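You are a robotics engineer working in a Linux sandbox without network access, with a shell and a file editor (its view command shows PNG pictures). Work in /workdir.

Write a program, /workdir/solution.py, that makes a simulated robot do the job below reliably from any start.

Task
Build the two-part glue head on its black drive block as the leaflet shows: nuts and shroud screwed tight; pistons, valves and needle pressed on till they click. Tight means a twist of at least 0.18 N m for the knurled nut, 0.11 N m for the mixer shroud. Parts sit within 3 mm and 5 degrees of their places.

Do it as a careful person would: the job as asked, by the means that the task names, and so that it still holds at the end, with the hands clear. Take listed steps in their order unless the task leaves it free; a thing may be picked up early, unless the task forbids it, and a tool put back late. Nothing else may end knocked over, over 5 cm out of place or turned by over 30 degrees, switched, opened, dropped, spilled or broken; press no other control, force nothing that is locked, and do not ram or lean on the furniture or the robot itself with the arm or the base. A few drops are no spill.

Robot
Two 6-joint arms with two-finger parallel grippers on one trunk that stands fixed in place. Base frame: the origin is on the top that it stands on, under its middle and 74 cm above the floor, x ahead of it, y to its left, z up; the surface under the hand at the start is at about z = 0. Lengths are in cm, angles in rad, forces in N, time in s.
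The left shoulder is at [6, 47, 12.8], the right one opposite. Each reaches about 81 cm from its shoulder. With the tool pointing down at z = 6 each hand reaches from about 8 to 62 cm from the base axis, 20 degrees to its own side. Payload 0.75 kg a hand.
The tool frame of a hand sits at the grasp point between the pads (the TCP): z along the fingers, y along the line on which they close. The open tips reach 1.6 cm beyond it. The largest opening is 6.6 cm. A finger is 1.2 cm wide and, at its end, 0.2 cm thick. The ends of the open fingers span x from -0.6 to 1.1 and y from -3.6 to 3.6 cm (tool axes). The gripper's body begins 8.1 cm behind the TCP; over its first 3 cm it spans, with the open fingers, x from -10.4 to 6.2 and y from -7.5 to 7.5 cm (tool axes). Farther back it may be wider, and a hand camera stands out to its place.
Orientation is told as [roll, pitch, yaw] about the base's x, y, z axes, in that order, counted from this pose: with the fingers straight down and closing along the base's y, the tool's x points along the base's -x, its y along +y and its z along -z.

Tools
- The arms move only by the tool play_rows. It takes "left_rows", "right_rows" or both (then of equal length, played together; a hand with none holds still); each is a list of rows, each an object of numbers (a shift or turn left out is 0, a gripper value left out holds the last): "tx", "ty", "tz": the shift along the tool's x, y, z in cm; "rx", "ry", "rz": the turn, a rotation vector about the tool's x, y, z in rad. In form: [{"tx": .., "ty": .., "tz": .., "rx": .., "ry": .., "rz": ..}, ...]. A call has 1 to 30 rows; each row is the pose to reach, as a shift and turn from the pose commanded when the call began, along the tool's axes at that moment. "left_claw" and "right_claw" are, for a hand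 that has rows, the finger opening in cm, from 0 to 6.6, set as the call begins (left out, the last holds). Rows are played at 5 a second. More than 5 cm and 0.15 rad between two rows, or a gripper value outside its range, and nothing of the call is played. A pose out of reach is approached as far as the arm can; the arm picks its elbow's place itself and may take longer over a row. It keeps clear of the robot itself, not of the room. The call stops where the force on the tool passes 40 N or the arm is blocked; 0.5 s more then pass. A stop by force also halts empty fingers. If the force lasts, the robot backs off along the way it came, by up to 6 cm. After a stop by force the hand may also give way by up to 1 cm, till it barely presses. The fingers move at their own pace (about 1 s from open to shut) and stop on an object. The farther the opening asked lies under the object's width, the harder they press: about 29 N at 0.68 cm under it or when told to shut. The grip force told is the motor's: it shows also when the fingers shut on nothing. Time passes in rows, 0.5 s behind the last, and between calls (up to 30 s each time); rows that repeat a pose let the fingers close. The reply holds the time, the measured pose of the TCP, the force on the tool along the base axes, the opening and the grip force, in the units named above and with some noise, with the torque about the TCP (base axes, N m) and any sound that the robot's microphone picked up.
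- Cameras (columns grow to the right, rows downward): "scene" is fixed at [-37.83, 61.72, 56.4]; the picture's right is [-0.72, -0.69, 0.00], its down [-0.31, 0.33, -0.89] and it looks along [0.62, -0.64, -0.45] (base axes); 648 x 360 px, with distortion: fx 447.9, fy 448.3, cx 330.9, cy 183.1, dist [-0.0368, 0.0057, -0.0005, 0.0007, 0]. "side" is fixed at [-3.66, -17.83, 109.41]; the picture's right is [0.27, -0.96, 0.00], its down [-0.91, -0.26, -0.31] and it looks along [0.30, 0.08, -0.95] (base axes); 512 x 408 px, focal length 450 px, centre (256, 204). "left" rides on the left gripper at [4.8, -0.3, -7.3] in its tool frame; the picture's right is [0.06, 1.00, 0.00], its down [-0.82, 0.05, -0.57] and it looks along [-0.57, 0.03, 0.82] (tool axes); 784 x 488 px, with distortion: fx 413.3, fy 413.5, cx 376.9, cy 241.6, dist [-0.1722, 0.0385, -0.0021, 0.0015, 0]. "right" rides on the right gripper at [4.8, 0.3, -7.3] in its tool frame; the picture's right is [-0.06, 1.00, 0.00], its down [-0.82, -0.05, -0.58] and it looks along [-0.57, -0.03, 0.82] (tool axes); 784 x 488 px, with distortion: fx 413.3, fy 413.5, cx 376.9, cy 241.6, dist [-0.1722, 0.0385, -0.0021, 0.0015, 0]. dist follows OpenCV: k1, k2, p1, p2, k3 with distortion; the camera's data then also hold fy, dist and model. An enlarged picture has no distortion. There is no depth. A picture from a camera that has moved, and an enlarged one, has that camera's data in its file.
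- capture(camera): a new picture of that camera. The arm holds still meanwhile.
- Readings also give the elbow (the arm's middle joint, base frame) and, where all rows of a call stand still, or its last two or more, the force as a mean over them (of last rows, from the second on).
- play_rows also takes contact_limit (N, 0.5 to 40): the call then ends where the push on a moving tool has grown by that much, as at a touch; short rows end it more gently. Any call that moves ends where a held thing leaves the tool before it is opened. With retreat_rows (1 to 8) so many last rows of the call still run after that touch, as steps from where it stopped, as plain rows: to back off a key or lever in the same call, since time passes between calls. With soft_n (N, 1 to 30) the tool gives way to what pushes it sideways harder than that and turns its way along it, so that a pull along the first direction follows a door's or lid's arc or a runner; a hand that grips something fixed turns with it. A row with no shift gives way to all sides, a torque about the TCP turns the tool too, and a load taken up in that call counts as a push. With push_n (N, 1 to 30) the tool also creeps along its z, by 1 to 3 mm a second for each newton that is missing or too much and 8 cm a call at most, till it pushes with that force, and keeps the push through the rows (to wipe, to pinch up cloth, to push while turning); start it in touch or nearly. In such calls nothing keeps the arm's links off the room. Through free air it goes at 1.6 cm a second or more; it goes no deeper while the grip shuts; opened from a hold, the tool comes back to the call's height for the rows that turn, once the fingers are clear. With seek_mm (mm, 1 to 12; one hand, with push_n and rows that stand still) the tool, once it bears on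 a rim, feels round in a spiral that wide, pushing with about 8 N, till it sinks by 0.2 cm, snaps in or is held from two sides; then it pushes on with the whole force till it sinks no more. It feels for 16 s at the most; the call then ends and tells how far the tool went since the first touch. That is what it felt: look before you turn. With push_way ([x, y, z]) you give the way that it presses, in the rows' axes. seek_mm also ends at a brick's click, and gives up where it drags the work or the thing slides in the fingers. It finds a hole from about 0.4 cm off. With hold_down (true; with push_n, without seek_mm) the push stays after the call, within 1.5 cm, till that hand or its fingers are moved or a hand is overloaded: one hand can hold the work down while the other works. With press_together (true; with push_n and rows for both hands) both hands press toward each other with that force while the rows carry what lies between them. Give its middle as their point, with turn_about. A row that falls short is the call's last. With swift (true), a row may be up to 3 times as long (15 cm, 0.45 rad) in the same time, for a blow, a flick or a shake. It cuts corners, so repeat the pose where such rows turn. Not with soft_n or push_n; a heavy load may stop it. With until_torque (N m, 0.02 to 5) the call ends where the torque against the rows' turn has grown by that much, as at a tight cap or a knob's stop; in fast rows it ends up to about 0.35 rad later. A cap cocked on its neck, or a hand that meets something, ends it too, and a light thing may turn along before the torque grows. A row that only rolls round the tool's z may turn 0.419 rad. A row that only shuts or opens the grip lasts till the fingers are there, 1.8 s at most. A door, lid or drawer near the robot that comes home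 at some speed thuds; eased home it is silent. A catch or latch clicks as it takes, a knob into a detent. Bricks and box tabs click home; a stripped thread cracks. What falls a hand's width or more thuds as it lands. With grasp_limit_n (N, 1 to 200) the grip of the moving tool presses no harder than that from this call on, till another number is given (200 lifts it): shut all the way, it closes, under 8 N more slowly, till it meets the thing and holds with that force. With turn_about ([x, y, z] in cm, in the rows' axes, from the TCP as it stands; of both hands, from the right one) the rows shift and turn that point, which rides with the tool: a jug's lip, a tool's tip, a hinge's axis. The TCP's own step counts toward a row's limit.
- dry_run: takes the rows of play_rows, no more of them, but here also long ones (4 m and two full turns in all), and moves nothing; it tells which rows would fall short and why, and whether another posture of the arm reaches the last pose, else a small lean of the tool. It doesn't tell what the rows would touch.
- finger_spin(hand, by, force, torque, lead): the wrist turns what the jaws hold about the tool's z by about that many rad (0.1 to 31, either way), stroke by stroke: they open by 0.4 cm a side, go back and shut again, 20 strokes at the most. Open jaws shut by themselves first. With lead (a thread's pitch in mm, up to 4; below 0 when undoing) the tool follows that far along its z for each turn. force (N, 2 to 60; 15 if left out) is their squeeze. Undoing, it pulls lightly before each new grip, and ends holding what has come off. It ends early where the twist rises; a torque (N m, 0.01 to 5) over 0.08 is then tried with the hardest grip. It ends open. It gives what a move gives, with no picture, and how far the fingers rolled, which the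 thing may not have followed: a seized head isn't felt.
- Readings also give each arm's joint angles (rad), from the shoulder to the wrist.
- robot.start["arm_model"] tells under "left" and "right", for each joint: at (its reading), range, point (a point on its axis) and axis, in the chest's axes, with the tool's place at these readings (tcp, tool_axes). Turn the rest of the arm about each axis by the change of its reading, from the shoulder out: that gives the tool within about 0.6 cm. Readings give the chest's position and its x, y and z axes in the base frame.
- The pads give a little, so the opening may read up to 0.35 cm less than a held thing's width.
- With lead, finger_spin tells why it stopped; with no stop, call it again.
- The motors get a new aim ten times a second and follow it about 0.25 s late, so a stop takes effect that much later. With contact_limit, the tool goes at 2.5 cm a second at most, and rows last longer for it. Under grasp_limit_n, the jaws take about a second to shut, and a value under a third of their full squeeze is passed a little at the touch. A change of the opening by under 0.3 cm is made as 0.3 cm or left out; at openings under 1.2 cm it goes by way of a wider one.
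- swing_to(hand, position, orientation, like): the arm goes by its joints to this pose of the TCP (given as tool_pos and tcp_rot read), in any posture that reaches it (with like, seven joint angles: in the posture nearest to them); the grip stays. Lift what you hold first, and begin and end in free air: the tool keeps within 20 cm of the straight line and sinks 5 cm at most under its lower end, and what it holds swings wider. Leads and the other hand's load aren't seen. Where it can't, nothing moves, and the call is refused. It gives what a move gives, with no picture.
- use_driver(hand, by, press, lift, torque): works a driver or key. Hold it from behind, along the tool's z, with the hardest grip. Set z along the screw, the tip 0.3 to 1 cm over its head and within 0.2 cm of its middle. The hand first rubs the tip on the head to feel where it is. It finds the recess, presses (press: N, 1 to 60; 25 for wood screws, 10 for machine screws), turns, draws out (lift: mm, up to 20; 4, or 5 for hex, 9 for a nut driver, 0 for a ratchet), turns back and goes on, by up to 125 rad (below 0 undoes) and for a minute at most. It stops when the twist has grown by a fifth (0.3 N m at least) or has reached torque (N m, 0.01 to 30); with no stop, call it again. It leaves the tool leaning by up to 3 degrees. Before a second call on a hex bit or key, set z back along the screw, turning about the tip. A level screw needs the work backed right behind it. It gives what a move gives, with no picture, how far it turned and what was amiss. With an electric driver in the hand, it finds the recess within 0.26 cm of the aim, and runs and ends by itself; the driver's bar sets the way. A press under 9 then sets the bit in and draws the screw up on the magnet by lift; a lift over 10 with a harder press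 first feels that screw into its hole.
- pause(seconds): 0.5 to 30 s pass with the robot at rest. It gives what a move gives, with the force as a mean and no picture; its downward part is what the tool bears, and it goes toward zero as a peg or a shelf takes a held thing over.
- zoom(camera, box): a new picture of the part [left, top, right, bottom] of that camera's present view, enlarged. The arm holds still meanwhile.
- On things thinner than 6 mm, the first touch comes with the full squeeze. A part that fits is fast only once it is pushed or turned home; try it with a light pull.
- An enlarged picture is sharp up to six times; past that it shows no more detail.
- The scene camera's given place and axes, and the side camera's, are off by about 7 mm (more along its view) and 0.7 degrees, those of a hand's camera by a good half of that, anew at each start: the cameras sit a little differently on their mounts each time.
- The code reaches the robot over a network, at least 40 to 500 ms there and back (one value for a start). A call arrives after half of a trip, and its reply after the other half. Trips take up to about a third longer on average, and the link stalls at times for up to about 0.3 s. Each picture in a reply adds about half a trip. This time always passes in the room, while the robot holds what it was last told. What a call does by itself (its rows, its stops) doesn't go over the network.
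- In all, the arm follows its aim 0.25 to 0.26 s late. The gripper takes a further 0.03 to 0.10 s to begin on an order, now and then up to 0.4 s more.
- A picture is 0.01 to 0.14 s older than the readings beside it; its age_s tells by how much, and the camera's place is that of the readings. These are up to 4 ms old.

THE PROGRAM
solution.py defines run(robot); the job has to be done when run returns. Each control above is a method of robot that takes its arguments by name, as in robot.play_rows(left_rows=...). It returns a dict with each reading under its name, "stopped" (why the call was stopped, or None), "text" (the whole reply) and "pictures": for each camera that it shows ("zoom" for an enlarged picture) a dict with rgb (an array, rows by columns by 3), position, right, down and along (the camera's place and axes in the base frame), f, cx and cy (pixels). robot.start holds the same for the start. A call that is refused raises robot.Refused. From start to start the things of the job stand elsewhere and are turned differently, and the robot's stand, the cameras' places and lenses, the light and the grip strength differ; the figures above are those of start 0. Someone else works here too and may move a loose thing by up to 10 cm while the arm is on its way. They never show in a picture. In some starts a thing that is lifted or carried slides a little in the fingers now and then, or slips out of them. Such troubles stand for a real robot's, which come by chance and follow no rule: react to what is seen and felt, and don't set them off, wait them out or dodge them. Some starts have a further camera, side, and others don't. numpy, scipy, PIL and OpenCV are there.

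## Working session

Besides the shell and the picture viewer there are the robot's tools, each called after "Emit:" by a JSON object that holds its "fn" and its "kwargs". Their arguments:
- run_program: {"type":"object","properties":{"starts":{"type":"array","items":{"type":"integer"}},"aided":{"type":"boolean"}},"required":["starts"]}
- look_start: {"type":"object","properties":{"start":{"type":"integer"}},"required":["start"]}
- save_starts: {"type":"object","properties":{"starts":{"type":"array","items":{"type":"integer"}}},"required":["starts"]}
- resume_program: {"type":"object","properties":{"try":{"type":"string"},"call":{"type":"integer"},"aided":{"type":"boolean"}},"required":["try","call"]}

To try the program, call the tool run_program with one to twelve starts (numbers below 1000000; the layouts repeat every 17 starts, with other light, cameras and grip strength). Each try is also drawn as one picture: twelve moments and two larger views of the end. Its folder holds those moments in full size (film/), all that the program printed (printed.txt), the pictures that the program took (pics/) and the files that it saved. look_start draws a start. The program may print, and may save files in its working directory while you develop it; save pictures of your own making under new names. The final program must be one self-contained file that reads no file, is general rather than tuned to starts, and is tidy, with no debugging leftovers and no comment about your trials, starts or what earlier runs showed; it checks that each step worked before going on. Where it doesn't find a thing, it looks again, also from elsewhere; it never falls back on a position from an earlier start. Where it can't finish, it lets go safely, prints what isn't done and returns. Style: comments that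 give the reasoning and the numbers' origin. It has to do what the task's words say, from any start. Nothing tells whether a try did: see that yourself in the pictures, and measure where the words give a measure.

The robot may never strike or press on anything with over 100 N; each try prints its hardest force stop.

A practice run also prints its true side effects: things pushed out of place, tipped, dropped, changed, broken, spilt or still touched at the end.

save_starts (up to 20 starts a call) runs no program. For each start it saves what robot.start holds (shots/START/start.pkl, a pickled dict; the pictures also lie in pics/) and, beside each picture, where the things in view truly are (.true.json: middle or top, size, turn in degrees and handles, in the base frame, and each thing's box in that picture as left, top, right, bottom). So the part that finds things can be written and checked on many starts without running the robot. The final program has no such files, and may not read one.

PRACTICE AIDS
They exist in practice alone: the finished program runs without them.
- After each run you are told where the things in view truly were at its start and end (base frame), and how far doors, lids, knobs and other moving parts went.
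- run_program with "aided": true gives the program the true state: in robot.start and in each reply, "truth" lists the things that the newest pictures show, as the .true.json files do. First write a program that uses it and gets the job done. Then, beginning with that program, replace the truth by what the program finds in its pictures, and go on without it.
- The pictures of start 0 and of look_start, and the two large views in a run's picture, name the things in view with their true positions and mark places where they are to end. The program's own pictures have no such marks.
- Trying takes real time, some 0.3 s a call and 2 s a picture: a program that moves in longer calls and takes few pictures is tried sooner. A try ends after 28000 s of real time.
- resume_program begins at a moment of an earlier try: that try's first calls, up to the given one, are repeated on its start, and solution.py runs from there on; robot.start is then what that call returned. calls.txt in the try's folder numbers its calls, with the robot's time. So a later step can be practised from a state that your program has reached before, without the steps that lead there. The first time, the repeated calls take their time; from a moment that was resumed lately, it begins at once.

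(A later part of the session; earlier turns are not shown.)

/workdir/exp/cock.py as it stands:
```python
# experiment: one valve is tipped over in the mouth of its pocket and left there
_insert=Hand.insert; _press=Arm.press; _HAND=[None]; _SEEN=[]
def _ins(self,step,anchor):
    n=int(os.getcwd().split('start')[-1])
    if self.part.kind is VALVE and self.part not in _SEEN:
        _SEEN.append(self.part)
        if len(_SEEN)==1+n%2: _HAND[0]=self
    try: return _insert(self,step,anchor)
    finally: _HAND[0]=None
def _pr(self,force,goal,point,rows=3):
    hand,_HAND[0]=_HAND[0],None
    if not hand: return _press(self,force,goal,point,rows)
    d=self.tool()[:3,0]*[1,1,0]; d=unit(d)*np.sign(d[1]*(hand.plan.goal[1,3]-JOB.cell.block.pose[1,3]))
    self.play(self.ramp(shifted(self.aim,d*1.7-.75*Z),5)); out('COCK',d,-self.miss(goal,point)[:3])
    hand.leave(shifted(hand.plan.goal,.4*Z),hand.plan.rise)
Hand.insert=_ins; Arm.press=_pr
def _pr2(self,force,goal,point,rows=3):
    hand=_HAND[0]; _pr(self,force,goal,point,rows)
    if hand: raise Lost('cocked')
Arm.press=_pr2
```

Emit:
{"fn": "run_program", "kwargs": {"starts": [104,105,106,107,108,109,110,111,112,113,114,115], "aided": true}}

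```text
start 104: the program ran to its end; ended at 1127 s after 595 calls; force stops 0; side effects: none; picture: runs/044_start104/film.png
truly, at the start (base frame, cm): resin barrel middle [22.4, 39.5, 2.5], turned -178.0 degrees; hardener barrel middle [23.4, -16.4, 2.5], turned 121.0 degrees; manifold middle [29.1, 19.8, 3.0], turned -92.0 degrees; mixer tube middle [13.0, -18.7, 3.4], turned -12.0 degrees; large piston middle [12.3, 36.8, 0.9], turned -11.0 degrees; small piston middle [14.4, 23.5, 0.9], turned -82.0 degrees; knurled nut middle [0.4, 26.7, 1.1], turned 15.0 degrees; check valve middle [23.3, -24.5, 0.7], turned 109.0 degrees; knurled nut middle [6.0, -31.6, 1.1], turned 118.0 degrees; check valve middle [13.6, 8.4, 0.7], turned -157.0 degrees; mixer shroud middle [26.7, 0.4, 1.4], turned 71.0 degrees; dosing needle middle [33.0, -2.0, 0.6], turned -102.0 degrees; parts box middle [56.7, 43.4, 2.3], turned -87.0 degrees; leaflet middle [49.0, 9.8, 13.3], turned -97.0 degrees; push fitting middle [52.1, -45.3, 1.8], turned -89.0 degrees; push fitting middle [52.1, -50.4, 1.8], turned -92.0 degrees
truly, at the end (base frame, cm): resin barrel middle [19.5, 4.1, 5.9], turned 94.0 degrees; hardener barrel middle [19.5, -0.1, 5.9], turned -6.0 degrees; manifold middle [19.5, 2.0, 10.9], turned -90.0 degrees; mixer tube middle [19.5, 2.0, 16.4], turned -70.0 degrees; large piston middle [19.5, 4.1, 5.5], turned 35.0 degrees; small piston middle [19.5, -0.1, 5.5], turned -70.0 degrees; knurled nut middle [19.5, 8.4, 11.5], turned -52.0 degrees; check valve middle [19.5, -0.9, 10.7], turned -109.0 degrees; knurled nut middle [19.5, -4.4, 11.5], turned 108.0 degrees; check valve middle [19.5, 5.0, 10.7], turned -157.0 degrees; mixer shroud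 middle [19.5, 2.0, 15.0], turned 97.0 degrees; dosing needle middle [19.5, 2.0, 20.3], turned 16.0 degrees; push fitting middle [52.1, -40.3, 1.8], turned -94.0 degrees; push fitting middle [52.1, -45.3, 1.8], turned -89.0 degrees; push fitting middle [52.1, -50.4, 1.8], turned -92.0 degrees; spare fitting bin middle [54.0, -45.0, 3.5], turned -88.0 degrees
done 12 calls 595 cpu 75 381:cocked|381:cocked

start 105: the program ran to its end; ended at 1128 s after 571 calls; force stops 0; side effects: none; picture: runs/044_start105/film.png
truly, at the start (base frame, cm): resin barrel middle [34.5, 8.3, 2.5], turned -90.0 degrees; hardener barrel middle [9.1, -6.3, 2.5], turned -2.0 degrees; manifold middle [26.3, 30.4, 3.0], turned -21.0 degrees; mixer tube middle [20.8, -3.0, 4.2], turned 64.0 degrees; large piston middle [37.2, -5.6, 0.9], turned -147.0 degrees; small piston middle [22.2, -23.8, 0.9], turned 168.0 degrees; knurled nut middle [11.1, 13.7, 1.1], turned -24.0 degrees; check valve middle [42.3, -22.6, 0.7], turned 30.0 degrees; knurled nut middle [32.2, -42.9, 1.1], turned 84.0 degrees; check valve middle [30.8, -12.9, 0.7], turned 94.0 degrees; mixer shroud middle [33.6, -36.8, 1.4], turned 176.0 degrees; dosing needle middle [41.7, -4.1, 0.6], turned 78.0 degrees; leaflet middle [56.1, 6.8, 13.3], turned -85.0 degrees; peg board middle [35.0, -24.5, 0.9], turned -90.0 degrees; parts box middle [61.7, 38.3, 2.3], turned -87.0 degrees
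truly, at the end (base frame, cm): resin barrel middle [24.5, -0.9, 5.9], turned -105.0 degrees; hardener barrel middle [24.5, -5.2, 5.9], turned 119.0 degrees; manifold middle [24.5, -3.0, 10.9], turned -90.0 degrees; mixer tube middle [24.5, -3.0, 16.4], turned 138.0 degrees; large piston middle [24.5, -0.9, 5.5], turned -134.0 degrees; small piston middle [24.5, -5.1, 5.5], turned -178.0 degrees; knurled nut middle [24.5, 3.4, 11.5], turned -36.0 degrees; check valve middle [24.5, -5.9, 10.7], turned 63.0 degrees; knurled nut middle [24.5, -9.4, 11.5], turned 122.0 degrees; check valve middle [24.5, -0.1, 10.7], turned 54.0 degrees; mixer shroud middle [24.5, -3.0, 15.0], turned -30.0 degrees; dosing needle middle [24.5, -3.0, 20.3], turned -20.0 degrees; peg board middle [35.0, -24.5, 0.9], turned -90.0 degrees; push fitting middle [57.1, -45.3, 1.8], turned -94.0 degrees; push fitting middle [57.1, -50.3, 1.8], turned -89.0 degrees; push fitting middle [57.1, -55.4, 1.8], turned -92.0 degrees
done 12 calls 571 cpu 79 359:a straight move leaves the r|396:cocked|396:cocked

start 106: the program ran to its end; ended at 997 s after 574 calls; force stops 0; side effects: none; picture: runs/044_start106/film.png
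truly, at the start (base frame, cm): resin barrel middle [14.7, 23.2, 2.5], turned -98.0 degrees; hardener barrel middle [35.7, -9.9, 2.5], turned -3.0 degrees; manifold middle [36.4, 20.8, 3.0], turned 93.0 degrees; mixer tube middle [13.2, -3.6, 3.4], turned -24.0 degrees; large piston middle [15.8, -10.7, 0.9], turned -21.0 degrees; small piston middle [36.9, 4.9, 0.9], turned -120.0 degrees; knurled nut middle [23.9, 21.2, 1.1], turned 89.0 degrees; check valve middle [32.2, -4.3, 0.7], turned 101.0 degrees; knurled nut middle [5.3, -13.4, 1.1], turned 160.0 degrees; check valve middle [44.8, -30.6, 0.7], turned 162.0 degrees; mixer shroud middle [27.5, -37.4, 1.4], turned 2.0 degrees; dosing needle middle [39.5, -31.5, 0.6], turned -131.0 degrees; peg board middle [35.0, -24.5, 0.9], turned -90.0 degrees; leaflet middle [53.7, -2.7, 13.3], turned -85.0 degrees; parts box middle [61.7, 38.3, 2.3], turned -87.0 degrees
truly, at the end (base frame, cm): resin barrel middle [24.5, -0.9, 5.9], turned -106.0 degrees; hardener barrel middle [24.5, -5.1, 5.9], turned 8.0 degrees; manifold middle [24.5, -3.0, 10.9], turned -90.0 degrees; mixer tube middle [24.5, -3.0, 16.4], turned -102.0 degrees; large piston middle [24.5, -0.9, 5.5], turned 96.0 degrees; small piston middle [24.5, -5.1, 5.5], turned -144.0 degrees; knurled nut middle [24.5, 3.4, 11.5], turned 45.0 degrees; check valve middle [24.5, -0.1, 10.7], turned 81.0 degrees; knurled nut middle [24.5, -9.4, 11.5], turned -165.0 degrees; check valve middle [24.5, -5.9, 10.7], turned 92.0 degrees; mixer shroud middle [24.5, -3.0, 15.0], turned 3.0 degrees; dosing needle middle [24.5, -3.0, 20.3], turned 9.0 degrees; peg board middle [35.0, -24.5, 0.9], turned -90.0 degrees; push fitting middle [57.1, -45.3, 1.8], turned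 -94.0 degrees; push fitting middle [57.1, -50.3, 1.8], turned -89.0 degrees; push fitting middle [57.1, -55.4, 1.8], turned -92.0 degrees
done 12 calls 574 cpu 76 365:cocked|365:cocked

start 107: the program ran to its end; ended at 991 s after 598 calls; force stops 0; side effects: none; picture: runs/044_start107/film.png
truly, at the start (base frame, cm): resin barrel middle [5.9, 21.3, 2.5], turned 38.0 degrees; hardener barrel middle [12.2, -18.4, 2.5], turned 14.0 degrees; manifold middle [26.8, 34.4, 3.0], turned -75.0 degrees; mixer tube middle [34.5, 27.4, 3.4], turned 147.0 degrees; large piston middle [15.5, 8.2, 0.9], turned -49.0 degrees; small piston middle [33.5, -7.2, 0.9], turned -23.0 degrees; knurled nut middle [32.7, 21.8, 1.1], turned 138.0 degrees; check valve middle [13.5, 1.0, 0.7], turned -47.0 degrees; knurled nut middle [33.2, -19.4, 1.1], turned -28.0 degrees; check valve middle [18.2, -5.7, 0.7], turned 118.0 degrees; mixer shroud middle [30.9, -28.2, 1.4], turned 23.0 degrees; dosing needle middle [35.1, 10.5, 0.6], turned 42.0 degrees; push fitting middle [57.1, -45.4, 1.8], turned -92.0 degrees; push fitting middle [57.1, -40.3, 1.8], turned -89.0 degrees; push fitting middle [57.1, -35.3, 1.8], turned -94.0 degrees; spare fitting bin middle [59.0, -40.0, 3.5], turned -88.0 degrees
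truly, at the end (base frame, cm): resin barrel middle [24.5, 9.1, 5.9], turned -9.0 degrees; hardener barrel middle [24.5, 4.9, 5.9], turned -80.0 degrees; manifold middle [24.5, 7.0, 10.9], turned -90.0 degrees; mixer tube middle [24.5, 7.0, 16.4], turned 124.0 degrees; large piston middle [24.5, 9.1, 5.5], turned -98.0 degrees; small piston middle [24.5, 4.9, 5.5], turned -14.0 degrees; knurled nut middle [24.5, 13.4, 11.5], turned 97.0 degrees; check valve middle [24.5, 9.9, 10.7], turned -70.0 degrees; knurled nut middle [24.5, 0.6, 11.5], turned -28.0 degrees; check valve middle [24.5, 4.1, 10.7], turned -83.0 degrees; mixer shroud middle [24.5, 7.0, 15.0], turned -25.0 degrees; dosing needle middle [24.4, 7.0, 20.3], turned 42.0 degrees; push fitting middle [57.1, -40.3, 1.8], turned -89.0 degrees; peg board middle [26.2, -17.1, 0.9], turned -92.0 degrees; push fitting middle [57.1, -45.4, 1.8], turned -92.0 degrees; push fitting middle [57.1, -35.3, 1.8], turned -94.0 degrees
done 12 calls 598 cpu 72 392:it is not where it was|432:cocked|432:cocked|452:it did not click|467:it did not click

start 108: the program ran to its end; ended at 1303 s after 810 calls; force stops 1, the hardest at 41 N; side effects: none; picture: runs/044_start108/film.png
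truly, at the start (base frame, cm): resin barrel middle [15.7, 25.0, 2.5], turned -27.0 degrees; hardener barrel middle [37.7, -26.2, 2.5], turned 15.0 degrees; manifold middle [32.0, 20.5, 3.0], turned -111.0 degrees; mixer tube middle [32.2, 1.2, 3.4], turned -9.0 degrees; large piston middle [11.5, 17.3, 0.9], turned -115.0 degrees; small piston middle [8.8, -2.2, 0.9], turned 152.0 degrees; knurled nut middle [15.0, 7.9, 1.1], turned 82.0 degrees; check valve middle [27.9, -12.3, 0.7], turned -141.0 degrees; knurled nut middle [26.7, -44.5, 1.1], turned 102.0 degrees; check valve middle [35.9, -7.6, 0.7], turned -40.0 degrees; mixer shroud middle [33.8, -17.3, 1.4], turned 93.0 degrees; dosing needle middle [27.4, 3.8, 0.6], turned -154.0 degrees; leaflet middle [53.0, -5.0, 13.3], turned -90.0 degrees; peg board middle [30.0, -29.5, 0.9], turned -90.0 degrees; parts box middle [56.7, 33.3, 2.3], turned -87.0 degrees; parts box middle [57.1, 44.8, 2.3], turned -90.0 degrees
truly, at the end (base frame, cm): resin barrel middle [19.5, -5.9, 5.9], turned 119.0 degrees; hardener barrel middle [19.5, -10.1, 5.9], turned 53.0 degrees; manifold middle [19.5, -8.0, 10.9], turned -90.0 degrees; mixer tube middle [19.5, -7.9, 16.4], turned -2.0 degrees; large piston middle [19.5, -5.9, 5.5], turned 4.0 degrees; small piston middle [19.5, -10.1, 5.5], turned -171.0 degrees; knurled nut middle [19.5, -1.6, 11.5], turned 32.0 degrees; check valve middle [19.5, -10.9, 10.7], turned 13.0 degrees; knurled nut middle [19.5, -14.4, 11.5], turned 134.0 degrees; check valve middle [19.5, -5.1, 10.7], turned -9.0 degrees; mixer shroud middle [19.5, -8.0, 15.0], turned -58.0 degrees; dosing needle middle [13.8, -8.0, 0.6], turned 42.0 degrees; peg board middle [30.0, -29.5, 0.9], turned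 -90.0 degrees; push fitting middle [52.1, -50.3, 1.8], turned -94.0 degrees; push fitting middle [52.1, -55.3, 1.8], turned -89.0 degrees; parts box middle [57.1, 44.8, 2.3], turned -90.0 degrees
Stopped: dosing needle: no hand can take it.
Not done: dosing needle
done 11 calls 810 cpu 115 395:cocked|395:cocked|414:it did not click|569:it did not go home|587:it did not go home|605:it did not go home|621:it did not go home|632:it does not go in|634:it is not where it was|663:it did not go home|664:it slipped out of the finger|665:the hand was stopped on its |716:it did not go home|731:it did not go home|743:it did not go home|756:it did not go home|767:it does not go in|791:it did no

start 109: the program ran to its end; ended at 1127 s after 672 calls; force stops 0; side effects: none; picture: runs/044_start109/film.png
truly, at the start (base frame, cm): resin barrel middle [27.4, 24.4, 2.5], turned -67.0 degrees; hardener barrel middle [42.4, -27.3, 2.5], turned 55.0 degrees; manifold middle [25.8, 12.2, 3.0], turned 104.0 degrees; mixer tube middle [22.7, -11.6, 3.4], turned -126.0 degrees; large piston middle [21.3, 35.4, 0.9], turned -171.0 degrees; small piston middle [10.9, 11.8, 0.9], turned -35.0 degrees; knurled nut middle [6.1, 26.6, 1.1], turned 77.0 degrees; check valve middle [28.2, 0.5, 0.7], turned 102.0 degrees; knurled nut middle [35.9, -24.9, 1.1], turned -14.0 degrees; check valve middle [22.6, -38.5, 0.7], turned 124.0 degrees; mixer shroud middle [23.1, -28.1, 1.4], turned 170.0 degrees; dosing needle middle [7.2, -31.1, 0.6], turned 61.0 degrees; peg board middle [30.0, -19.5, 0.9], turned -90.0 degrees; leaflet middle [50.4, 1.3, 13.3], turned -96.0 degrees
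truly, at the end (base frame, cm): resin barrel middle [19.5, 4.1, 5.9], turned -61.0 degrees; hardener barrel middle [19.5, -0.2, 5.9], turned 163.0 degrees; manifold middle [19.5, 2.0, 10.9], turned -90.0 degrees; mixer tube middle [19.5, 2.0, 16.4], turned -137.0 degrees; small piston middle [19.5, -0.1, 5.5], turned -23.0 degrees; knurled nut middle [19.5, 8.4, 11.5], turned 8.0 degrees; check valve middle [19.5, 4.9, 10.7], turned -106.0 degrees; knurled nut middle [19.5, -4.4, 11.5], turned -5.0 degrees; check valve middle [19.5, -0.9, 10.7], turned -128.0 degrees; mixer shroud middle [19.5, 2.0, 15.0], turned -19.0 degrees; dosing needle middle [19.5, 2.0, 20.3], turned -48.0 degrees; push fitting middle [52.1, -40.3, 1.8], turned -94.0 degrees; push fitting middle [52.1, -45.3, 1.8], turned -89.0 degrees; push fitting middle [52.1, -50.4, 1.8], turned -92.0 degrees; peg board middle [30.0, -19.5, 0.9], turned -90.0 degrees; spare fitting bin middle [54.0, -45.0, 3.5], turned -88.0 degrees
done 12 calls 672 cpu 85 69:it is not where it was|423:cocked|423:cocked|464:it did not go in|476:it leans in its hole

start 110: the program ran to its end; ended at 1149 s after 653 calls; force stops 0; side effects: none; picture: runs/044_start110/film.png
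truly, at the start (base frame, cm): resin barrel middle [8.0, 22.5, 2.5], turned 108.0 degrees; hardener barrel middle [41.8, -33.3, 2.5], turned -11.0 degrees; manifold middle [29.3, 12.9, 3.0], turned -76.0 degrees; mixer tube middle [27.0, -37.4, 3.4], turned -107.0 degrees; large piston middle [20.2, 31.1, 0.9], turned 106.0 degrees; small piston middle [23.2, -17.7, 0.9], turned -170.0 degrees; knurled nut middle [3.9, 7.4, 1.1], turned 32.0 degrees; check valve middle [39.1, 12.0, 0.7], turned -170.0 degrees; knurled nut middle [14.9, -6.1, 1.1], turned -142.0 degrees; check valve middle [39.2, -2.3, 0.7], turned -111.0 degrees; mixer shroud middle [40.0, 3.0, 1.4], turned -165.0 degrees; dosing needle middle [5.8, -8.1, 0.6], turned 16.0 degrees; peg board middle [35.0, -24.5, 0.9], turned -90.0 degrees; leaflet middle [56.8, 4.0, 13.3], turned -86.0 degrees
truly, at the end (base frame, cm): resin barrel middle [24.5, -0.9, 5.9], turned -156.0 degrees; hardener barrel middle [24.5, -5.1, 5.9], turned 34.0 degrees; manifold middle [24.5, -3.0, 10.9], turned -90.0 degrees; mixer tube middle [24.5, -3.0, 16.4], turned -60.0 degrees; large piston middle [24.5, -0.9, 5.5], turned 83.0 degrees; small piston middle [24.5, -5.1, 5.5], turned -147.0 degrees; knurled nut middle [24.5, 3.4, 11.5], turned -13.0 degrees; check valve middle [24.5, -0.1, 10.7], turned 55.0 degrees; knurled nut middle [24.5, -9.4, 11.5], turned 119.0 degrees; check valve middle [24.5, -5.9, 10.7], turned 95.0 degrees; mixer shroud middle [24.5, -3.0, 15.0], turned -106.0 degrees; dosing needle middle [24.5, -3.0, 20.3], turned 0.0 degrees; peg board middle [35.0, -24.5, 0.9], turned -90.0 degrees; push fitting middle [57.1, -45.3, 1.8], turned -94.0 degrees; push fitting middle [57.1, -50.3,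 1.8], turned -89.0 degrees; push fitting middle [57.1, -55.4, 1.8], turned -92.0 degrees
done 12 calls 653 cpu 81 373:cocked|373:cocked|462:it did not go in|473:it leans in its hole|477:it has slid too far in the f|486:it has slid too far in the f|536:it is not where it was

start 111: the program ran to its end; ended at 1804 s after 1079 calls; force stops 0; side effects: gh needle on the floor; picture: runs/044_start111/film.png
truly, at the start (base frame, cm): resin barrel middle [4.5, 24.7, 2.5], turned -27.0 degrees; hardener barrel middle [29.7, 0.7, 2.5], turned 169.0 degrees; manifold middle [31.3, 11.9, 3.0], turned 73.0 degrees; mixer tube middle [16.3, -26.8, 3.4], turned 67.0 degrees; large piston middle [18.6, 25.9, 0.9], turned -33.0 degrees; small piston middle [11.5, -7.6, 0.9], turned -11.0 degrees; knurled nut middle [24.9, 24.3, 1.1], turned -56.0 degrees; check valve middle [14.9, -19.2, 0.7], turned 30.0 degrees; knurled nut middle [23.3, -18.8, 1.1], turned 132.0 degrees; check valve middle [2.0, -27.2, 0.7], turned -143.0 degrees; mixer shroud middle [22.5, -9.4, 1.7], turned -20.0 degrees; dosing needle middle [23.0, -23.3, 0.6], turned 155.0 degrees; peg board middle [30.0, -19.5, 0.9], turned -90.0 degrees; leaflet middle [50.2, -6.1, 13.3], turned -94.0 degrees; push fitting middle [52.1, -40.3, 1.8], turned -94.0 degrees; push fitting middle [55.8, -39.8, 1.8], turned -85.0 degrees
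truly, at the end (base frame, cm): resin barrel middle [19.5, 4.1, 5.9], turned -102.0 degrees; hardener barrel middle [19.5, -0.1, 5.9], turned 149.0 degrees; manifold middle [19.5, 2.0, 10.9], turned -90.0 degrees; mixer tube middle [19.5, 2.0, 16.4], turned -29.0 degrees; large piston middle [19.5, 4.1, 5.5], turned -33.0 degrees; small piston middle [19.5, -0.1, 5.5], turned 63.0 degrees; knurled nut middle [19.5, 8.4, 11.5], turned -99.0 degrees; check valve middle [19.5, 4.9, 10.7], turned -123.0 degrees; knurled nut middle [19.5, -4.4, 11.5], turned 105.0 degrees; check valve middle [19.5, -0.9, 10.7], turned -112.0 degrees; mixer shroud middle [19.5, 2.0, 15.0], turned 29.0 degrees; dosing needle middle [-37.6, -62.2, -73.4], turned -37.0 degrees; push fitting middle [52.1, -40.3, 1.8], turned -94.0 degrees; push fitting middle [52.1, -45.3, 1.8], turned -89.0 degrees; push fitting middle [52.1, -50.4, 1.8], turned -92.0 degrees; peg board middle [30.0, -19.5, 0.9], turned -90.0 degrees
Stopped: dosing needle: the dosing needle is lost.
Not done: dosing needle
done 11 calls 1079 cpu 174 312:it slipped out of the finger|398:cocked|398:cocked|420:it is not where it was|587:it did not go home|602:it did not go home|613:it did not go home|626:it did not go home|639:it does not go in|660:it did not go home|661:it slipped out of the finger|714:the dosing needle is lost|766:the dosing needle is lost|821:the dosing needle is lost|873:the dosing needle is lost|924:the dosing needle is los

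start 112: the program ran to its end; ended at 915 s after 515 calls; force stops 0; side effects: none; picture: runs/044_start112/film.png
truly, at the start (base frame, cm): resin barrel middle [33.8, 16.4, 2.5], turned -102.0 degrees; hardener barrel middle [38.9, 0.7, 2.5], turned -47.0 degrees; manifold middle [27.2, 38.7, 3.0], turned 29.0 degrees; mixer tube middle [24.6, -5.2, 3.4], turned -172.0 degrees; large piston middle [22.6, 29.0, 0.9], turned -36.0 degrees; small piston middle [9.4, 0.1, 0.9], turned 145.0 degrees; knurled nut middle [6.7, 31.7, 1.1], turned 18.0 degrees; check valve middle [19.7, -13.3, 0.7], turned 169.0 degrees; knurled nut middle [14.3, -28.0, 1.1], turned 56.0 degrees; check valve middle [38.8, 7.4, 0.7], turned -124.0 degrees; mixer shroud middle [43.1, -17.1, 1.4], turned -107.0 degrees; dosing needle middle [26.1, -18.3, 0.6], turned -105.0 degrees; leaflet middle [55.3, 17.2, 13.3], turned -95.0 degrees; push fitting middle [57.1, -45.4, 1.8], turned -92.0 degrees; push fitting middle [57.1, -40.3, 1.8], turned -89.0 degrees; push fitting middle [57.1, -35.3, 1.8], turned -94.0 degrees
truly, at the end (base frame, cm): resin barrel middle [24.5, 9.1, 5.9], turned -124.0 degrees; hardener barrel middle [24.5, 4.9, 5.9], turned 170.0 degrees; manifold middle [24.5, 7.0, 10.9], turned -90.0 degrees; mixer tube middle [24.5, 7.0, 16.4], turned 57.0 degrees; large piston middle [24.5, 9.1, 5.5], turned -47.0 degrees; small piston middle [24.5, 4.9, 5.5], turned 38.0 degrees; knurled nut middle [24.5, 13.4, 11.5], turned -27.0 degrees; check valve middle [24.5, 4.2, 10.7], turned -102.0 degrees; knurled nut middle [24.5, 0.6, 11.5], turned 47.0 degrees; check valve middle [24.5, 10.0, 10.7], turned -64.0 degrees; mixer shroud middle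 [24.5, 7.0, 15.0], turned -91.0 degrees; dosing needle middle [24.5, 7.0, 20.3], turned -43.0 degrees; push fitting middle [57.1, -40.3, 1.8], turned -89.0 degrees; push fitting middle [57.1, -45.4, 1.8], turned -92.0 degrees; push fitting middle [57.1, -35.3, 1.8], turned -94.0 degrees; peg board middle [35.0, -14.5, 0.9], turned -90.0 degrees
done 12 calls 515 cpu 72 337:cocked|337:cocked

start 113: the program ran to its end; ended at 1143 s after 667 calls; force stops 0; side effects: none; picture: runs/044_start113/film.png
truly, at the start (base frame, cm): resin barrel middle [28.1, 11.3, 2.5], turned -82.0 degrees; hardener barrel middle [29.6, -35.8, 2.5], turned -70.0 degrees; manifold middle [17.4, 29.8, 3.0], turned 147.0 degrees; mixer tube middle [36.3, -16.2, 4.2], turned 81.0 degrees; large piston middle [11.8, 19.8, 0.9], turned 21.0 degrees; small piston middle [32.2, 6.5, 0.9], turned 9.0 degrees; knurled nut middle [9.8, -8.2, 1.1], turned 39.0 degrees; check valve middle [12.8, 8.5, 0.7], turned -34.0 degrees; knurled nut middle [18.9, -45.4, 1.1], turned 92.0 degrees; check valve middle [21.6, -20.0, 0.7], turned -89.0 degrees; mixer shroud middle [23.0, -16.6, 1.4], turned -97.0 degrees; dosing needle middle [14.7, -25.6, 0.6], turned 32.0 degrees; parts box middle [57.1, 49.8, 2.3], turned -90.0 degrees; parts box middle [56.7, 38.3, 2.3], turned -87.0 degrees; peg board middle [34.9, -14.5, 0.9], turned -96.0 degrees; leaflet middle [50.3, -8.9, 13.3], turned -91.0 degrees
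truly, at the end (base frame, cm): resin barrel middle [19.5, -0.9, 5.9], turned -60.0 degrees; hardener barrel middle [19.5, -5.1, 5.9], turned -27.0 degrees; manifold middle [19.5, -3.0, 10.9], turned -90.0 degrees; mixer tube middle [19.5, -3.0, 16.4], turned 104.0 degrees; large piston middle [19.5, -0.9, 5.5], turned 11.0 degrees; small piston middle [19.5, -5.1, 5.5], turned 83.0 degrees; knurled nut middle [19.5, 3.4, 11.5], turned 75.0 degrees; check valve middle [19.5, -0.1, 10.7], turned 85.0 degrees; knurled nut middle [19.5, -9.4, 11.5], turned 135.0 degrees; check valve middle [19.5, -5.9, 10.7], turned 109.0 degrees; mixer shroud middle [19.5, -3.0, 15.0], turned -134.0 degrees; dosing needle middle [19.5, -3.0, 20.3], turned -7.0 degrees; push fitting middle [52.1, -45.3, 1.8], turned -94.0 degrees; push fitting middle [52.1, -50.3, 1.8], turned -89.0 degrees; spare fitting bin middle [54.0, -50.0, 3.5], turned -88.0 degrees; push fitting middle [55.8, -44.8, 1.8], turned -85.0 degrees
done 12 calls 667 cpu 101 309:it is not where it was|489:cocked|489:cocked

start 114: the program ran to its end; ended at 184 s after 94 calls; force stops 0; side effects: none; picture: runs/044_start114/film.png
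truly, at the start (base frame, cm): resin barrel middle [33.2, 22.5, 2.5], turned -102.0 degrees; hardener barrel middle [0.1, -22.1, 2.5], turned 147.0 degrees; manifold middle [24.5, 27.7, 3.0], turned -98.0 degrees; mixer tube middle [35.5, 5.6, 3.4], turned 52.0 degrees; large piston middle [35.4, 15.2, 0.9], turned 18.0 degrees; small piston middle [10.5, -8.7, 0.9], turned -90.0 degrees; knurled nut middle [14.9, 17.5, 1.1], turned 117.0 degrees; check valve middle [31.8, -6.2, 0.7], turned -122.0 degrees; knurled nut middle [7.6, -13.3, 1.1], turned -65.0 degrees; check valve middle [11.8, -22.8, 0.7], turned -151.0 degrees; mixer shroud middle [22.2, -35.3, 1.4], turned -85.0 degrees; dosing needle middle [16.3, -15.3, 0.6], turned -31.0 degrees; leaflet middle [50.0, 14.3, 13.3], turned -89.0 degrees; peg board middle [30.0, -19.5, 0.9], turned -90.0 degrees; parts box middle [56.7, 43.4, 2.3], turned -87.0 degrees
truly, at the end (base frame, cm): resin barrel middle [33.2, 22.5, 2.5], turned -102.0 degrees; hardener barrel middle [0.1, -22.1, 2.5], turned 147.0 degrees; manifold middle [24.5, 27.7, 3.0], turned -98.0 degrees; mixer tube middle [35.5, 5.6, 3.4], turned 52.0 degrees; large piston middle [35.4, 15.2, 0.9], turned 18.0 degrees; small piston middle [10.5, -8.7, 0.9], turned -90.0 degrees; knurled nut middle [14.9, 17.5, 1.1], turned 117.0 degrees; check valve middle [31.8, -6.2, 0.7], turned -122.0 degrees; knurled nut middle [7.6, -13.3, 1.1], turned -65.0 degrees; check valve middle [11.8, -22.8, 0.7], turned -151.0 degrees; mixer shroud middle [22.2, -35.3, 1.4], turned -85.0 degrees; dosing needle middle [16.3, -15.3, 0.6], turned -31.0 degrees; push fitting middle [52.1, -40.3, 1.8], turned -94.0 degrees; push fitting middle [52.1, -45.3,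 1.8], turned -89.0 degrees; peg board middle [30.0, -19.5, 0.9], turned -90.0 degrees; spare fitting bin middle [54.0, -45.0, 3.5], turned -88.0 degrees
Stopped: the check valve was not found.
Not done: large piston, small piston, resin barrel, hardener barrel, manifold, knurled nut, knurled nut, check valve, check valve, mixer tube, mixer shroud, dosing needle
done 0 calls 94 cpu 45

start 115: the program ran to its end; ended at 1308 s after 612 calls; force stops 0; side effects: none; picture: runs/044_start115/film.png
truly, at the start (base frame, cm): resin barrel middle [35.0, 8.5, 2.5], turned -143.0 degrees; hardener barrel middle [26.3, -18.5, 2.5], turned -72.0 degrees; manifold middle [29.3, 36.3, 3.0], turned 86.0 degrees; mixer tube middle [14.3, -16.2, 3.4], turned -161.0 degrees; large piston middle [44.7, 20.9, 0.9], turned -40.0 degrees; small piston middle [7.9, -28.5, 0.9], turned 98.0 degrees; knurled nut middle [8.3, 20.6, 1.1], turned 169.0 degrees; check valve middle [22.5, 8.2, 0.7], turned 43.0 degrees; knurled nut middle [34.8, -6.2, 1.1], turned 26.0 degrees; check valve middle [9.2, -14.9, 0.7], turned -68.0 degrees; mixer shroud middle [19.4, -36.3, 1.4], turned -85.0 degrees; dosing needle middle [39.4, -0.7, 0.6], turned 95.0 degrees; peg board middle [35.0, -24.5, 0.9], turned -90.0 degrees; leaflet middle [56.2, -8.7, 13.3], turned -96.0 degrees
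truly, at the end (base frame, cm): resin barrel middle [24.5, -0.9, 5.9], turned -166.0 degrees; hardener barrel middle [24.5, -5.1, 5.9], turned -62.0 degrees; manifold middle [24.5, -3.0, 10.9], turned -90.0 degrees; mixer tube middle [24.5, -3.0, 16.4], turned -157.0 degrees; large piston middle [24.5, -0.9, 5.5], turned -85.0 degrees; small piston middle [24.5, -5.1, 5.5], turned 132.0 degrees; knurled nut middle [24.5, 3.4, 11.5], turned 153.0 degrees; check valve middle [24.5, 0.0, 10.7], turned 52.0 degrees; knurled nut middle [24.5, -9.4, 11.5], turned 95.0 degrees; check valve middle [24.5, -5.9, 10.7], turned -7.0 degrees; mixer shroud middle [24.5, -3.0, 15.0], turned -26.0 degrees; dosing needle middle [24.5, -3.0, 20.3], turned -13.0 degrees; peg board middle [35.0, -24.5, 0.9], turned -90.0 degrees; push fitting middle [57.1, -45.3, 1.8], turned -94.0 degrees; push fitting middle [57.1, -50.3, 1.8], turned -89.0 degrees; push fitting middle [57.1, -55.4, 1.8], turned -92.0 degrees
done 12 calls 612 cpu 94 275:it is not where it was|335:it is not where it was|437:cocked|437:cocked|528:it is not where it was
```

```bash
cd /workdir; grep -m1 -A52 "PLAN dosing needle.*seat" runs/044_start108/log.txt | cut -c1-130; grep "mixer\b\|DONE mixer\|twist" runs/044_start108/log.txt | tail -8 | cut -c1-120
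```

```text
543 PLAN dosing needle [27.95  3.85  0.5 ] left lean -68  cost 11.4 (6.9 2.6) seat
546   before q 0.70 a 34 [-0.07 -0.02  0.07] [ 0.  -0.4  2.8] err [-0.05 -0.03 -0.03] tilt 89/90 
550   gripped 1.13 [-0.01 -0.01 -0.05] B 1
554   in hand q 0.69 a 41 [-0.07 -0.06  0.04] [-0.1 -1.1  0.3] err [ 0.1   0.19 -0.39] tilt 1/1 
554   anchor q 0.00 a 0 [0. 0. 0.] [0. 0. 0.] err [ 0.    0.   -0.08] tilt 0/0 
560     entry [0.03 0.01 0.66] [0.1 0.8] B 0 1.13 
561     entry [-0.07 -0.01  0.66] [-0.   0.7] B -0 1.13 
562     down [ 0.16 -0.21  0.54] [-0.6 -0.2] B -9 1.13 
563     press 9 [ 0.1  -0.16  0.46] [-0.3 -0.1] B 8 1.13 
564     press 12 [ 0.09 -0.13  0.45] [-0.3  0.1] B 11 1.13 
565     press 15 [ 0.07 -0.08  0.44] [-0.6  0.1] B 13 1.13 
566     press 18 [ 0.09 -0.07  0.44] [-0.6  0. ] B 17 1.13 
567     press 21 [ 0.11 -0.06  0.4 ] [-0.8  0.1] B 19 1.13 
568     press 24 [ 0.13 -0.07  0.4 ] [-0.7  0.2] B 23 1.13 
569     press 27 [ 0.14 -0.08  0.37] [-0.8  0.2] B 25 1.13 
569 TROUBLE Trouble('it did not go home')
573   in hand q 0.68 a 41 [-0.1   0.01 -0.02] [ 0.3 -1.2 -0.7] err [ 0.15  0.2  -0.41] tilt 1/2 
573   anchor q 0.00 a 0 [0. 0. 0.] [0. 0. 0.] err [ 0.    0.   -0.08] tilt 0/0 
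580     entry [-0.06 -0.13  0.89] [-0.1 -0.2] B -9 1.13 
581     entry [-0.05 -0.    0.63] [-0.2 -0.2] B -8 1.13 
582     down [-0.02  0.02  0.48] [-0.3  0.1] B 2 1.13 
583     press 9 [ 0.02 -0.1   0.46] [0.6 0.9] B 12 1.13 
584     press 12 [ 0.02 -0.11  0.46] [0.4 0.7] B 15 1.13 
585     press 15 [-0.   -0.11  0.45] [0.3 0.9] B 18 1.13 
586     press 18 [-0.16 -0.04  0.15] [0.5 0.8] B 18 1.15 
587     press 21 [-0.17 -0.06 -0.25] [0.6 0.5] B 21 1.17 
587 TROUBLE Trouble('it did not go home')
591   in hand q 0.43 a 40 [-0.17 -0.01  0.04] [ 0.4  0.4 -0.9] err [ 0.35  0.37 -0.42] tilt 1/37 
591   anchor q 0.00 a 0 [0. 0. 0.] [0. 0. 0.] err [ 0.    0.   -0.08] tilt 0/0 
598     entry [-0.01 -0.18  1.28] [-0.7 -0.5] B -8 1.1 
599     entry [ 0.09 -0.1   1.19] [-0.6 -0.7] B -7 1.1 
600     down [-0.17  0.12  0.1 ] [0.2 0.3] B 1 1.1 
601     press 9 [-0.18 -0.01 -0.13] [0.4 0.9] B 13 1.1 
602     press 12 [-0.18 -0.02 -0.15] [0.1 0.9] B 18 1.1 
603     press 15 [-0.17 -0.01 -0.15] [0.2 1. ] B 23 1.1 
604     press 18 [-0.16 -0.02 -0.16] [0.1 0.9] B 26 1.1 
605     press 21 [-0.16 -0.04 -0.24] [0.1 0.9] B 27 1.13 
605 TROUBLE Trouble('it did not go home')
609   in hand q 0.45 a 37 [-0.11 -0.   -0.02] [ 0.   0.6 -0.1] err [ 0.3   0.32 -0.43] tilt 1/38 
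609   anchor q 0.00 a 0 [0. 0. 0.] [0. 0. 0.] err [ 0.    0.   -0.08] tilt 0/0 
615     entry [ 0.   -0.01  0.95] [-0.2 -0.4] B -10 1.1 
616     entry [0.04 0.01 0.94] [-0.4 -0.5] B -8 1.1 
617     down [-0.01 -0.01  0.5 ] [-0.5  0. ] B 3 1.1 
618     press 9 [-0.   -0.11  0.49] [-0.2  0.8] B 15 1.1 
619     press 12 [ 0.02 -0.11  0.49] [-0.  1.] B 16 1.1 
620     press 15 [ 0.27  0.07 -0.15] [0.3 0.7] B 14 1.13 
621     press 18 [ 0.53  0.21 -1.17] [1.4 0.6] B 17 1.1 
621 TROUBLE Trouble('it did not go home')
632 TROUBLE Trouble('it does not go in')
632 PLAN dosing needle [27.89  3.81  0.57] left lean -68  cost 9.0 (4.3 2.9) seat
634   before q 0.10 a 30 [ 0.    0.42 -0.01] [-0.   0.5  5.8] err [-1.53 -0.25 -0.03] tilt 90/90 
634 TROUBLE Lost('it is not where it was')
634 find dosing needle 
534     twist 18.95 tw 0.17 [-0.05 -0.09  0.01] 2.07
535     twist 18.95 tw 0.13 [-0.06 -0.09  0.01] 2.07
536     twist 18.95 tw 0.08 [-0.05 -0.11  0.02] 2.05
537     twist 18.95 tw 0.19 [-0.06 -0.1   0.02] 2.02
538     twist 18.95 tw 0.21 [-0.06 -0.1   0.02] 2.02
539     twist 18.95 tw 0.21 [-0.06 -0.1   0.02] 2.02
540     twist 18.95 tw 0.36 [-0.06 -0.1   0.02] 2.02
543 DONE mixer shroud 936.9
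```

```bash
cd /workdir && grep -m1 -A80 "PLAN dosing needle.*seat" runs/044_start111/log.txt | grep -v entry | cut -c1-130; grep "find check" runs/044_start114/log.txt | cut -c1-140
```

```text
567 PLAN dosing needle [ 23.27 -23.35   0.57] right lean -68  cost 8.7 (4.2 2.6) seat
570   before q 0.61 a 28 [-0.21 -0.04  0.13] [-0.  -0.7 -1.6] err [-0.13  0.16  0.11] tilt 87/90 
574   gripped 1.07 [0.04 0.05 0.13] B 1
578   in hand q 0.58 a 32 [-0.41  0.01  0.64] [ 0.1  0.1 -0.1] err [-0.49  0.21 -0.24] tilt 1/4 
578   anchor q 0.00 a 0 [0. 0. 0.] [0. 0. 0.] err [ 0.    0.   -0.08] tilt 0/0 
585     down [-0.08  0.04  0.68] [ 0.4 -0. ] B -7 1.07 
586     shove [ 0.43 -0.05  0.27] [-0.4 -0.4] B 5 1.05 
587     press 9 [ 0.8  -0.11 -0.52] [-0.7 -0.5] B 3 1.09 
587 TROUBLE Trouble('it did not go home')
591   in hand q 0.43 a 32 [-0.15 -0.   -0.07] [-0.2 -0.1  0.6] err [-0.72  0.31 -0.07] tilt 1/60 
591   anchor q 0.00 a 0 [0. 0. 0.] [0. 0. 0.] err [ 0.    0.   -0.08] tilt 0/0 
600     down [0.04 0.06 0.58] [0.8 0.3] B 1 1.09 
601     press 9 [ 0.42 -0.08 -0.13] [-0.7 -0.4] B 4 1.09 
602     press 12 [ 0.58 -0.06 -1.78] [-2.  -0.7] B 1 1.09 
602 TROUBLE Trouble('it did not go home')
606   in hand q 0.38 a 32 [-0.1   0.   -0.01] [-0.1  0.2  0.3] err [-0.86  0.3   0.18] tilt 0/149 
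606   anchor q 0.00 a 0 [0. 0. 0.] [0. 0. 0.] err [ 0.    0.   -0.08] tilt 0/0 
612     down [-0.01 -0.06  0.19] [-0.3  0.1] B -7 1.09 
613     press 9 [ 0.48 -0.14 -1.07] [-1.7 -0.3] B 2 1.09 
613 TROUBLE Trouble('it did not go home')
617   in hand q 0.37 a 32 [-0.02  0.    0.01] [ 0.  -0.  -0.1] err [-0.83  0.28  0.12] tilt 0/149 
617   anchor q 0.00 a 0 [0. 0. 0.] [0. 0. 0.] err [ 0.    0.   -0.08] tilt 0/0 
625     down [0.09 0.14 0.32] [-0.1 -0. ] B -8 1.09 
626     press 9 [ 0.25  0.11 -1.08] [-1.6 -0.6] B 1 1.09 
626 TROUBLE Trouble('it did not go home')
639 TROUBLE Trouble('it does not go in')
639 PLAN dosing needle [ 23.06 -23.3    0.71] right lean -68  cost 7.0 (2.2 2.9) seat
641 FLIPPED 0.15975813268762606 0.6512106128447753
641   before q 0.65 a 32 [-0.58 -0.23  0.05] [ 0.   0.8 -0.7] err [-0.18  0.23  0.16] tilt 87/90 
641 PLAN dosing needle [ 22.61 -22.83   0.76] right lean -68  cost 6.5 (1.9 2.8) seat
643   before q 0.65 a 28 [-0.09 -0.05  0.1 ] [-0.  -0.4  0.2] err [-0.08  0.24  0.26] tilt 87/90 
647   gripped 1.09 [ 0.04 -0.07  0.11] B -0
650   in hand q 0.61 a 32 [-0.44  0.    0.61] [ 0.1 -0.3 -0.2] err [-0.34  0.17 -0.31] tilt 0/3 
650   anchor q 0.00 a 0 [0. 0. 0.] [0. 0. 0.] err [ 0.    0.   -0.08] tilt 0/0 
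658     down [0.06 0.09 0.63] [0.6 0.5] B -2 1.09 
659     shove [ 0.59 -0.18 -0.02] [-0.7 -0.2] B 6 1.09 
660    ! heard: thud stopped in row 4 (right hand): the held thing left the tool; the commanded pose is now the measured one
660     press 9 [ 0.26  0.   -1.42] [-1.6 -0.5] B -2 0.0 
660 TROUBLE Trouble('it did not go home')
661    ! heard: thud, thud
661 TROUBLE Lost('it slipped out of the fingers')
665   seated q 0.18 a 38 [ 0.07  0.01 -0.51] [-1.2  0.3  0. ] err [57.04 64.35 93.44] tilt 1/90 c 0.00
665   seated q 0.28 a 44 [ 0.35  0.2  -0.18] [-2.4  1.8  0. ] err [57.33 65.3  93.47] tilt 65/90 
665 find dosing needle 
667 find dosing needle 
670 find dosing needle 
672 find dosing needle 
674 find dosing needle 
676 find dosing needle 
678 find dosing needle 
681 find dosing needle 
684 find dosing needle 
687 find dosing needle 
690 find dosing needle 
693 find dosing needle 
696 find dosing needle 
698 find dosing needle 
701 find dosing needle 
703 find dosing needle 
706 find dosing needle 
708 find dosing needle 
708 find dosing needle 
711 find dosing needle 
714 find dosing needle 
714 TROUBLE Trouble('the dosing needle is lost')
718   seated q 0.18 a 31 [ 0.03 -0.03 -0.48] [-0.8 -0.4 -0. ] err [56.98 64.31 93.47] tilt 1/90 c 0.00
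718   seated q 0.27 a 34 [-0.09 -0.2  -0.07] [-0.6 -5.9  0. ] err [56.54 64.36 93.98] tilt 28/90 
718 find dosing needle 
720 find dosing needle 
722 find dosing needle 
724 find dosing needle 
59 find check valve [31.65 -6.26] z0.0 c0.74 q0.62 s0.99; [31.65 -6.26] z0.0 c0.74 q0.61 s0.98
59 find check valve [ 11.66 -22.71] z0.1 c0.47 q0.53 s0.77; [ 11.65 -22.69] z0.1 c0.48 q0.52 s0.76
62 find check valve [ 11.64 -22.72] z0.1 c0.45 q0.49 s0.71; [ 11.64 -22.72] z0.1 c0.46 q0.48 s0.71
65 find check valve [ 11.66 -22.74] z0.1 c0.44 q0.51 s0.73; [ 11.66 -22.73] z0.1 c0.45 q0.50 s0.73
67 find check valve [ 11.65 -22.74] z0.1 c0.45 q0.52 s0.74; [ 11.66 -22.75] z0.1 c0.44 q0.52 s0.74
69 find check valve [ 11.65 -22.74] z0.1 c0.45 q0.52 s0.74; [ 11.66 -22.75] z0.1 c0.44 q0.52 s0.74
71 find check valve [ 11.67 -22.75] z0.1 c0.44 q0.50 s0.72; [ 11.67 -22.76] z0.1 c0.43 q0.50 s0.72
73 find check valve [ 11.67 -22.75] z0.1 c0.44 q0.50 s0.72; [ 11.67 -22.76] z0.1 c0.43 q0.50 s0.72
76 find check valve [ 11.66 -22.75] z0.1 c0.45 q0.51 s0.73; [ 11.67 -22.75] z0.1 c0.45 q0.50 s0.73
79 find check valve [ 11.66 -22.75] z0.1 c0.45 q0.51 s0.73; [ 11.67 -22.75] z0.1 c0.45 q0.50 s0.73
82 find check valve [ 11.66 -22.75] z0.1 c0.45 q0.51 s0.73; [ 11.67 -22.75] z0.1 c0.45 q0.50 s0.73
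85 find check valve [ 11.66 -22.75] z0.1 c0.45 q0.51 s0.73; [ 11.67 -22.75] z0.1 c0.45 q0.50 s0.73
88 find check valve [ 11.67 -22.76] z0.1 c0.47 q0.51 s0.75; [ 11.67 -22.75] z0.1 c0.48 q0.51 s0.75
91 find check valve [ 11.67 -22.76] z0.1 c0.47 q0.51 s0.75; [ 11.67 -22.75] z0.1 c0.48 q0.51 s0.75
94 find check valve [ 11.67 -22.76] z0.1 c0.47 q0.51 s0.75; [ 11.67 -22.75] z0.1 c0.48 q0.51 s0.75
```

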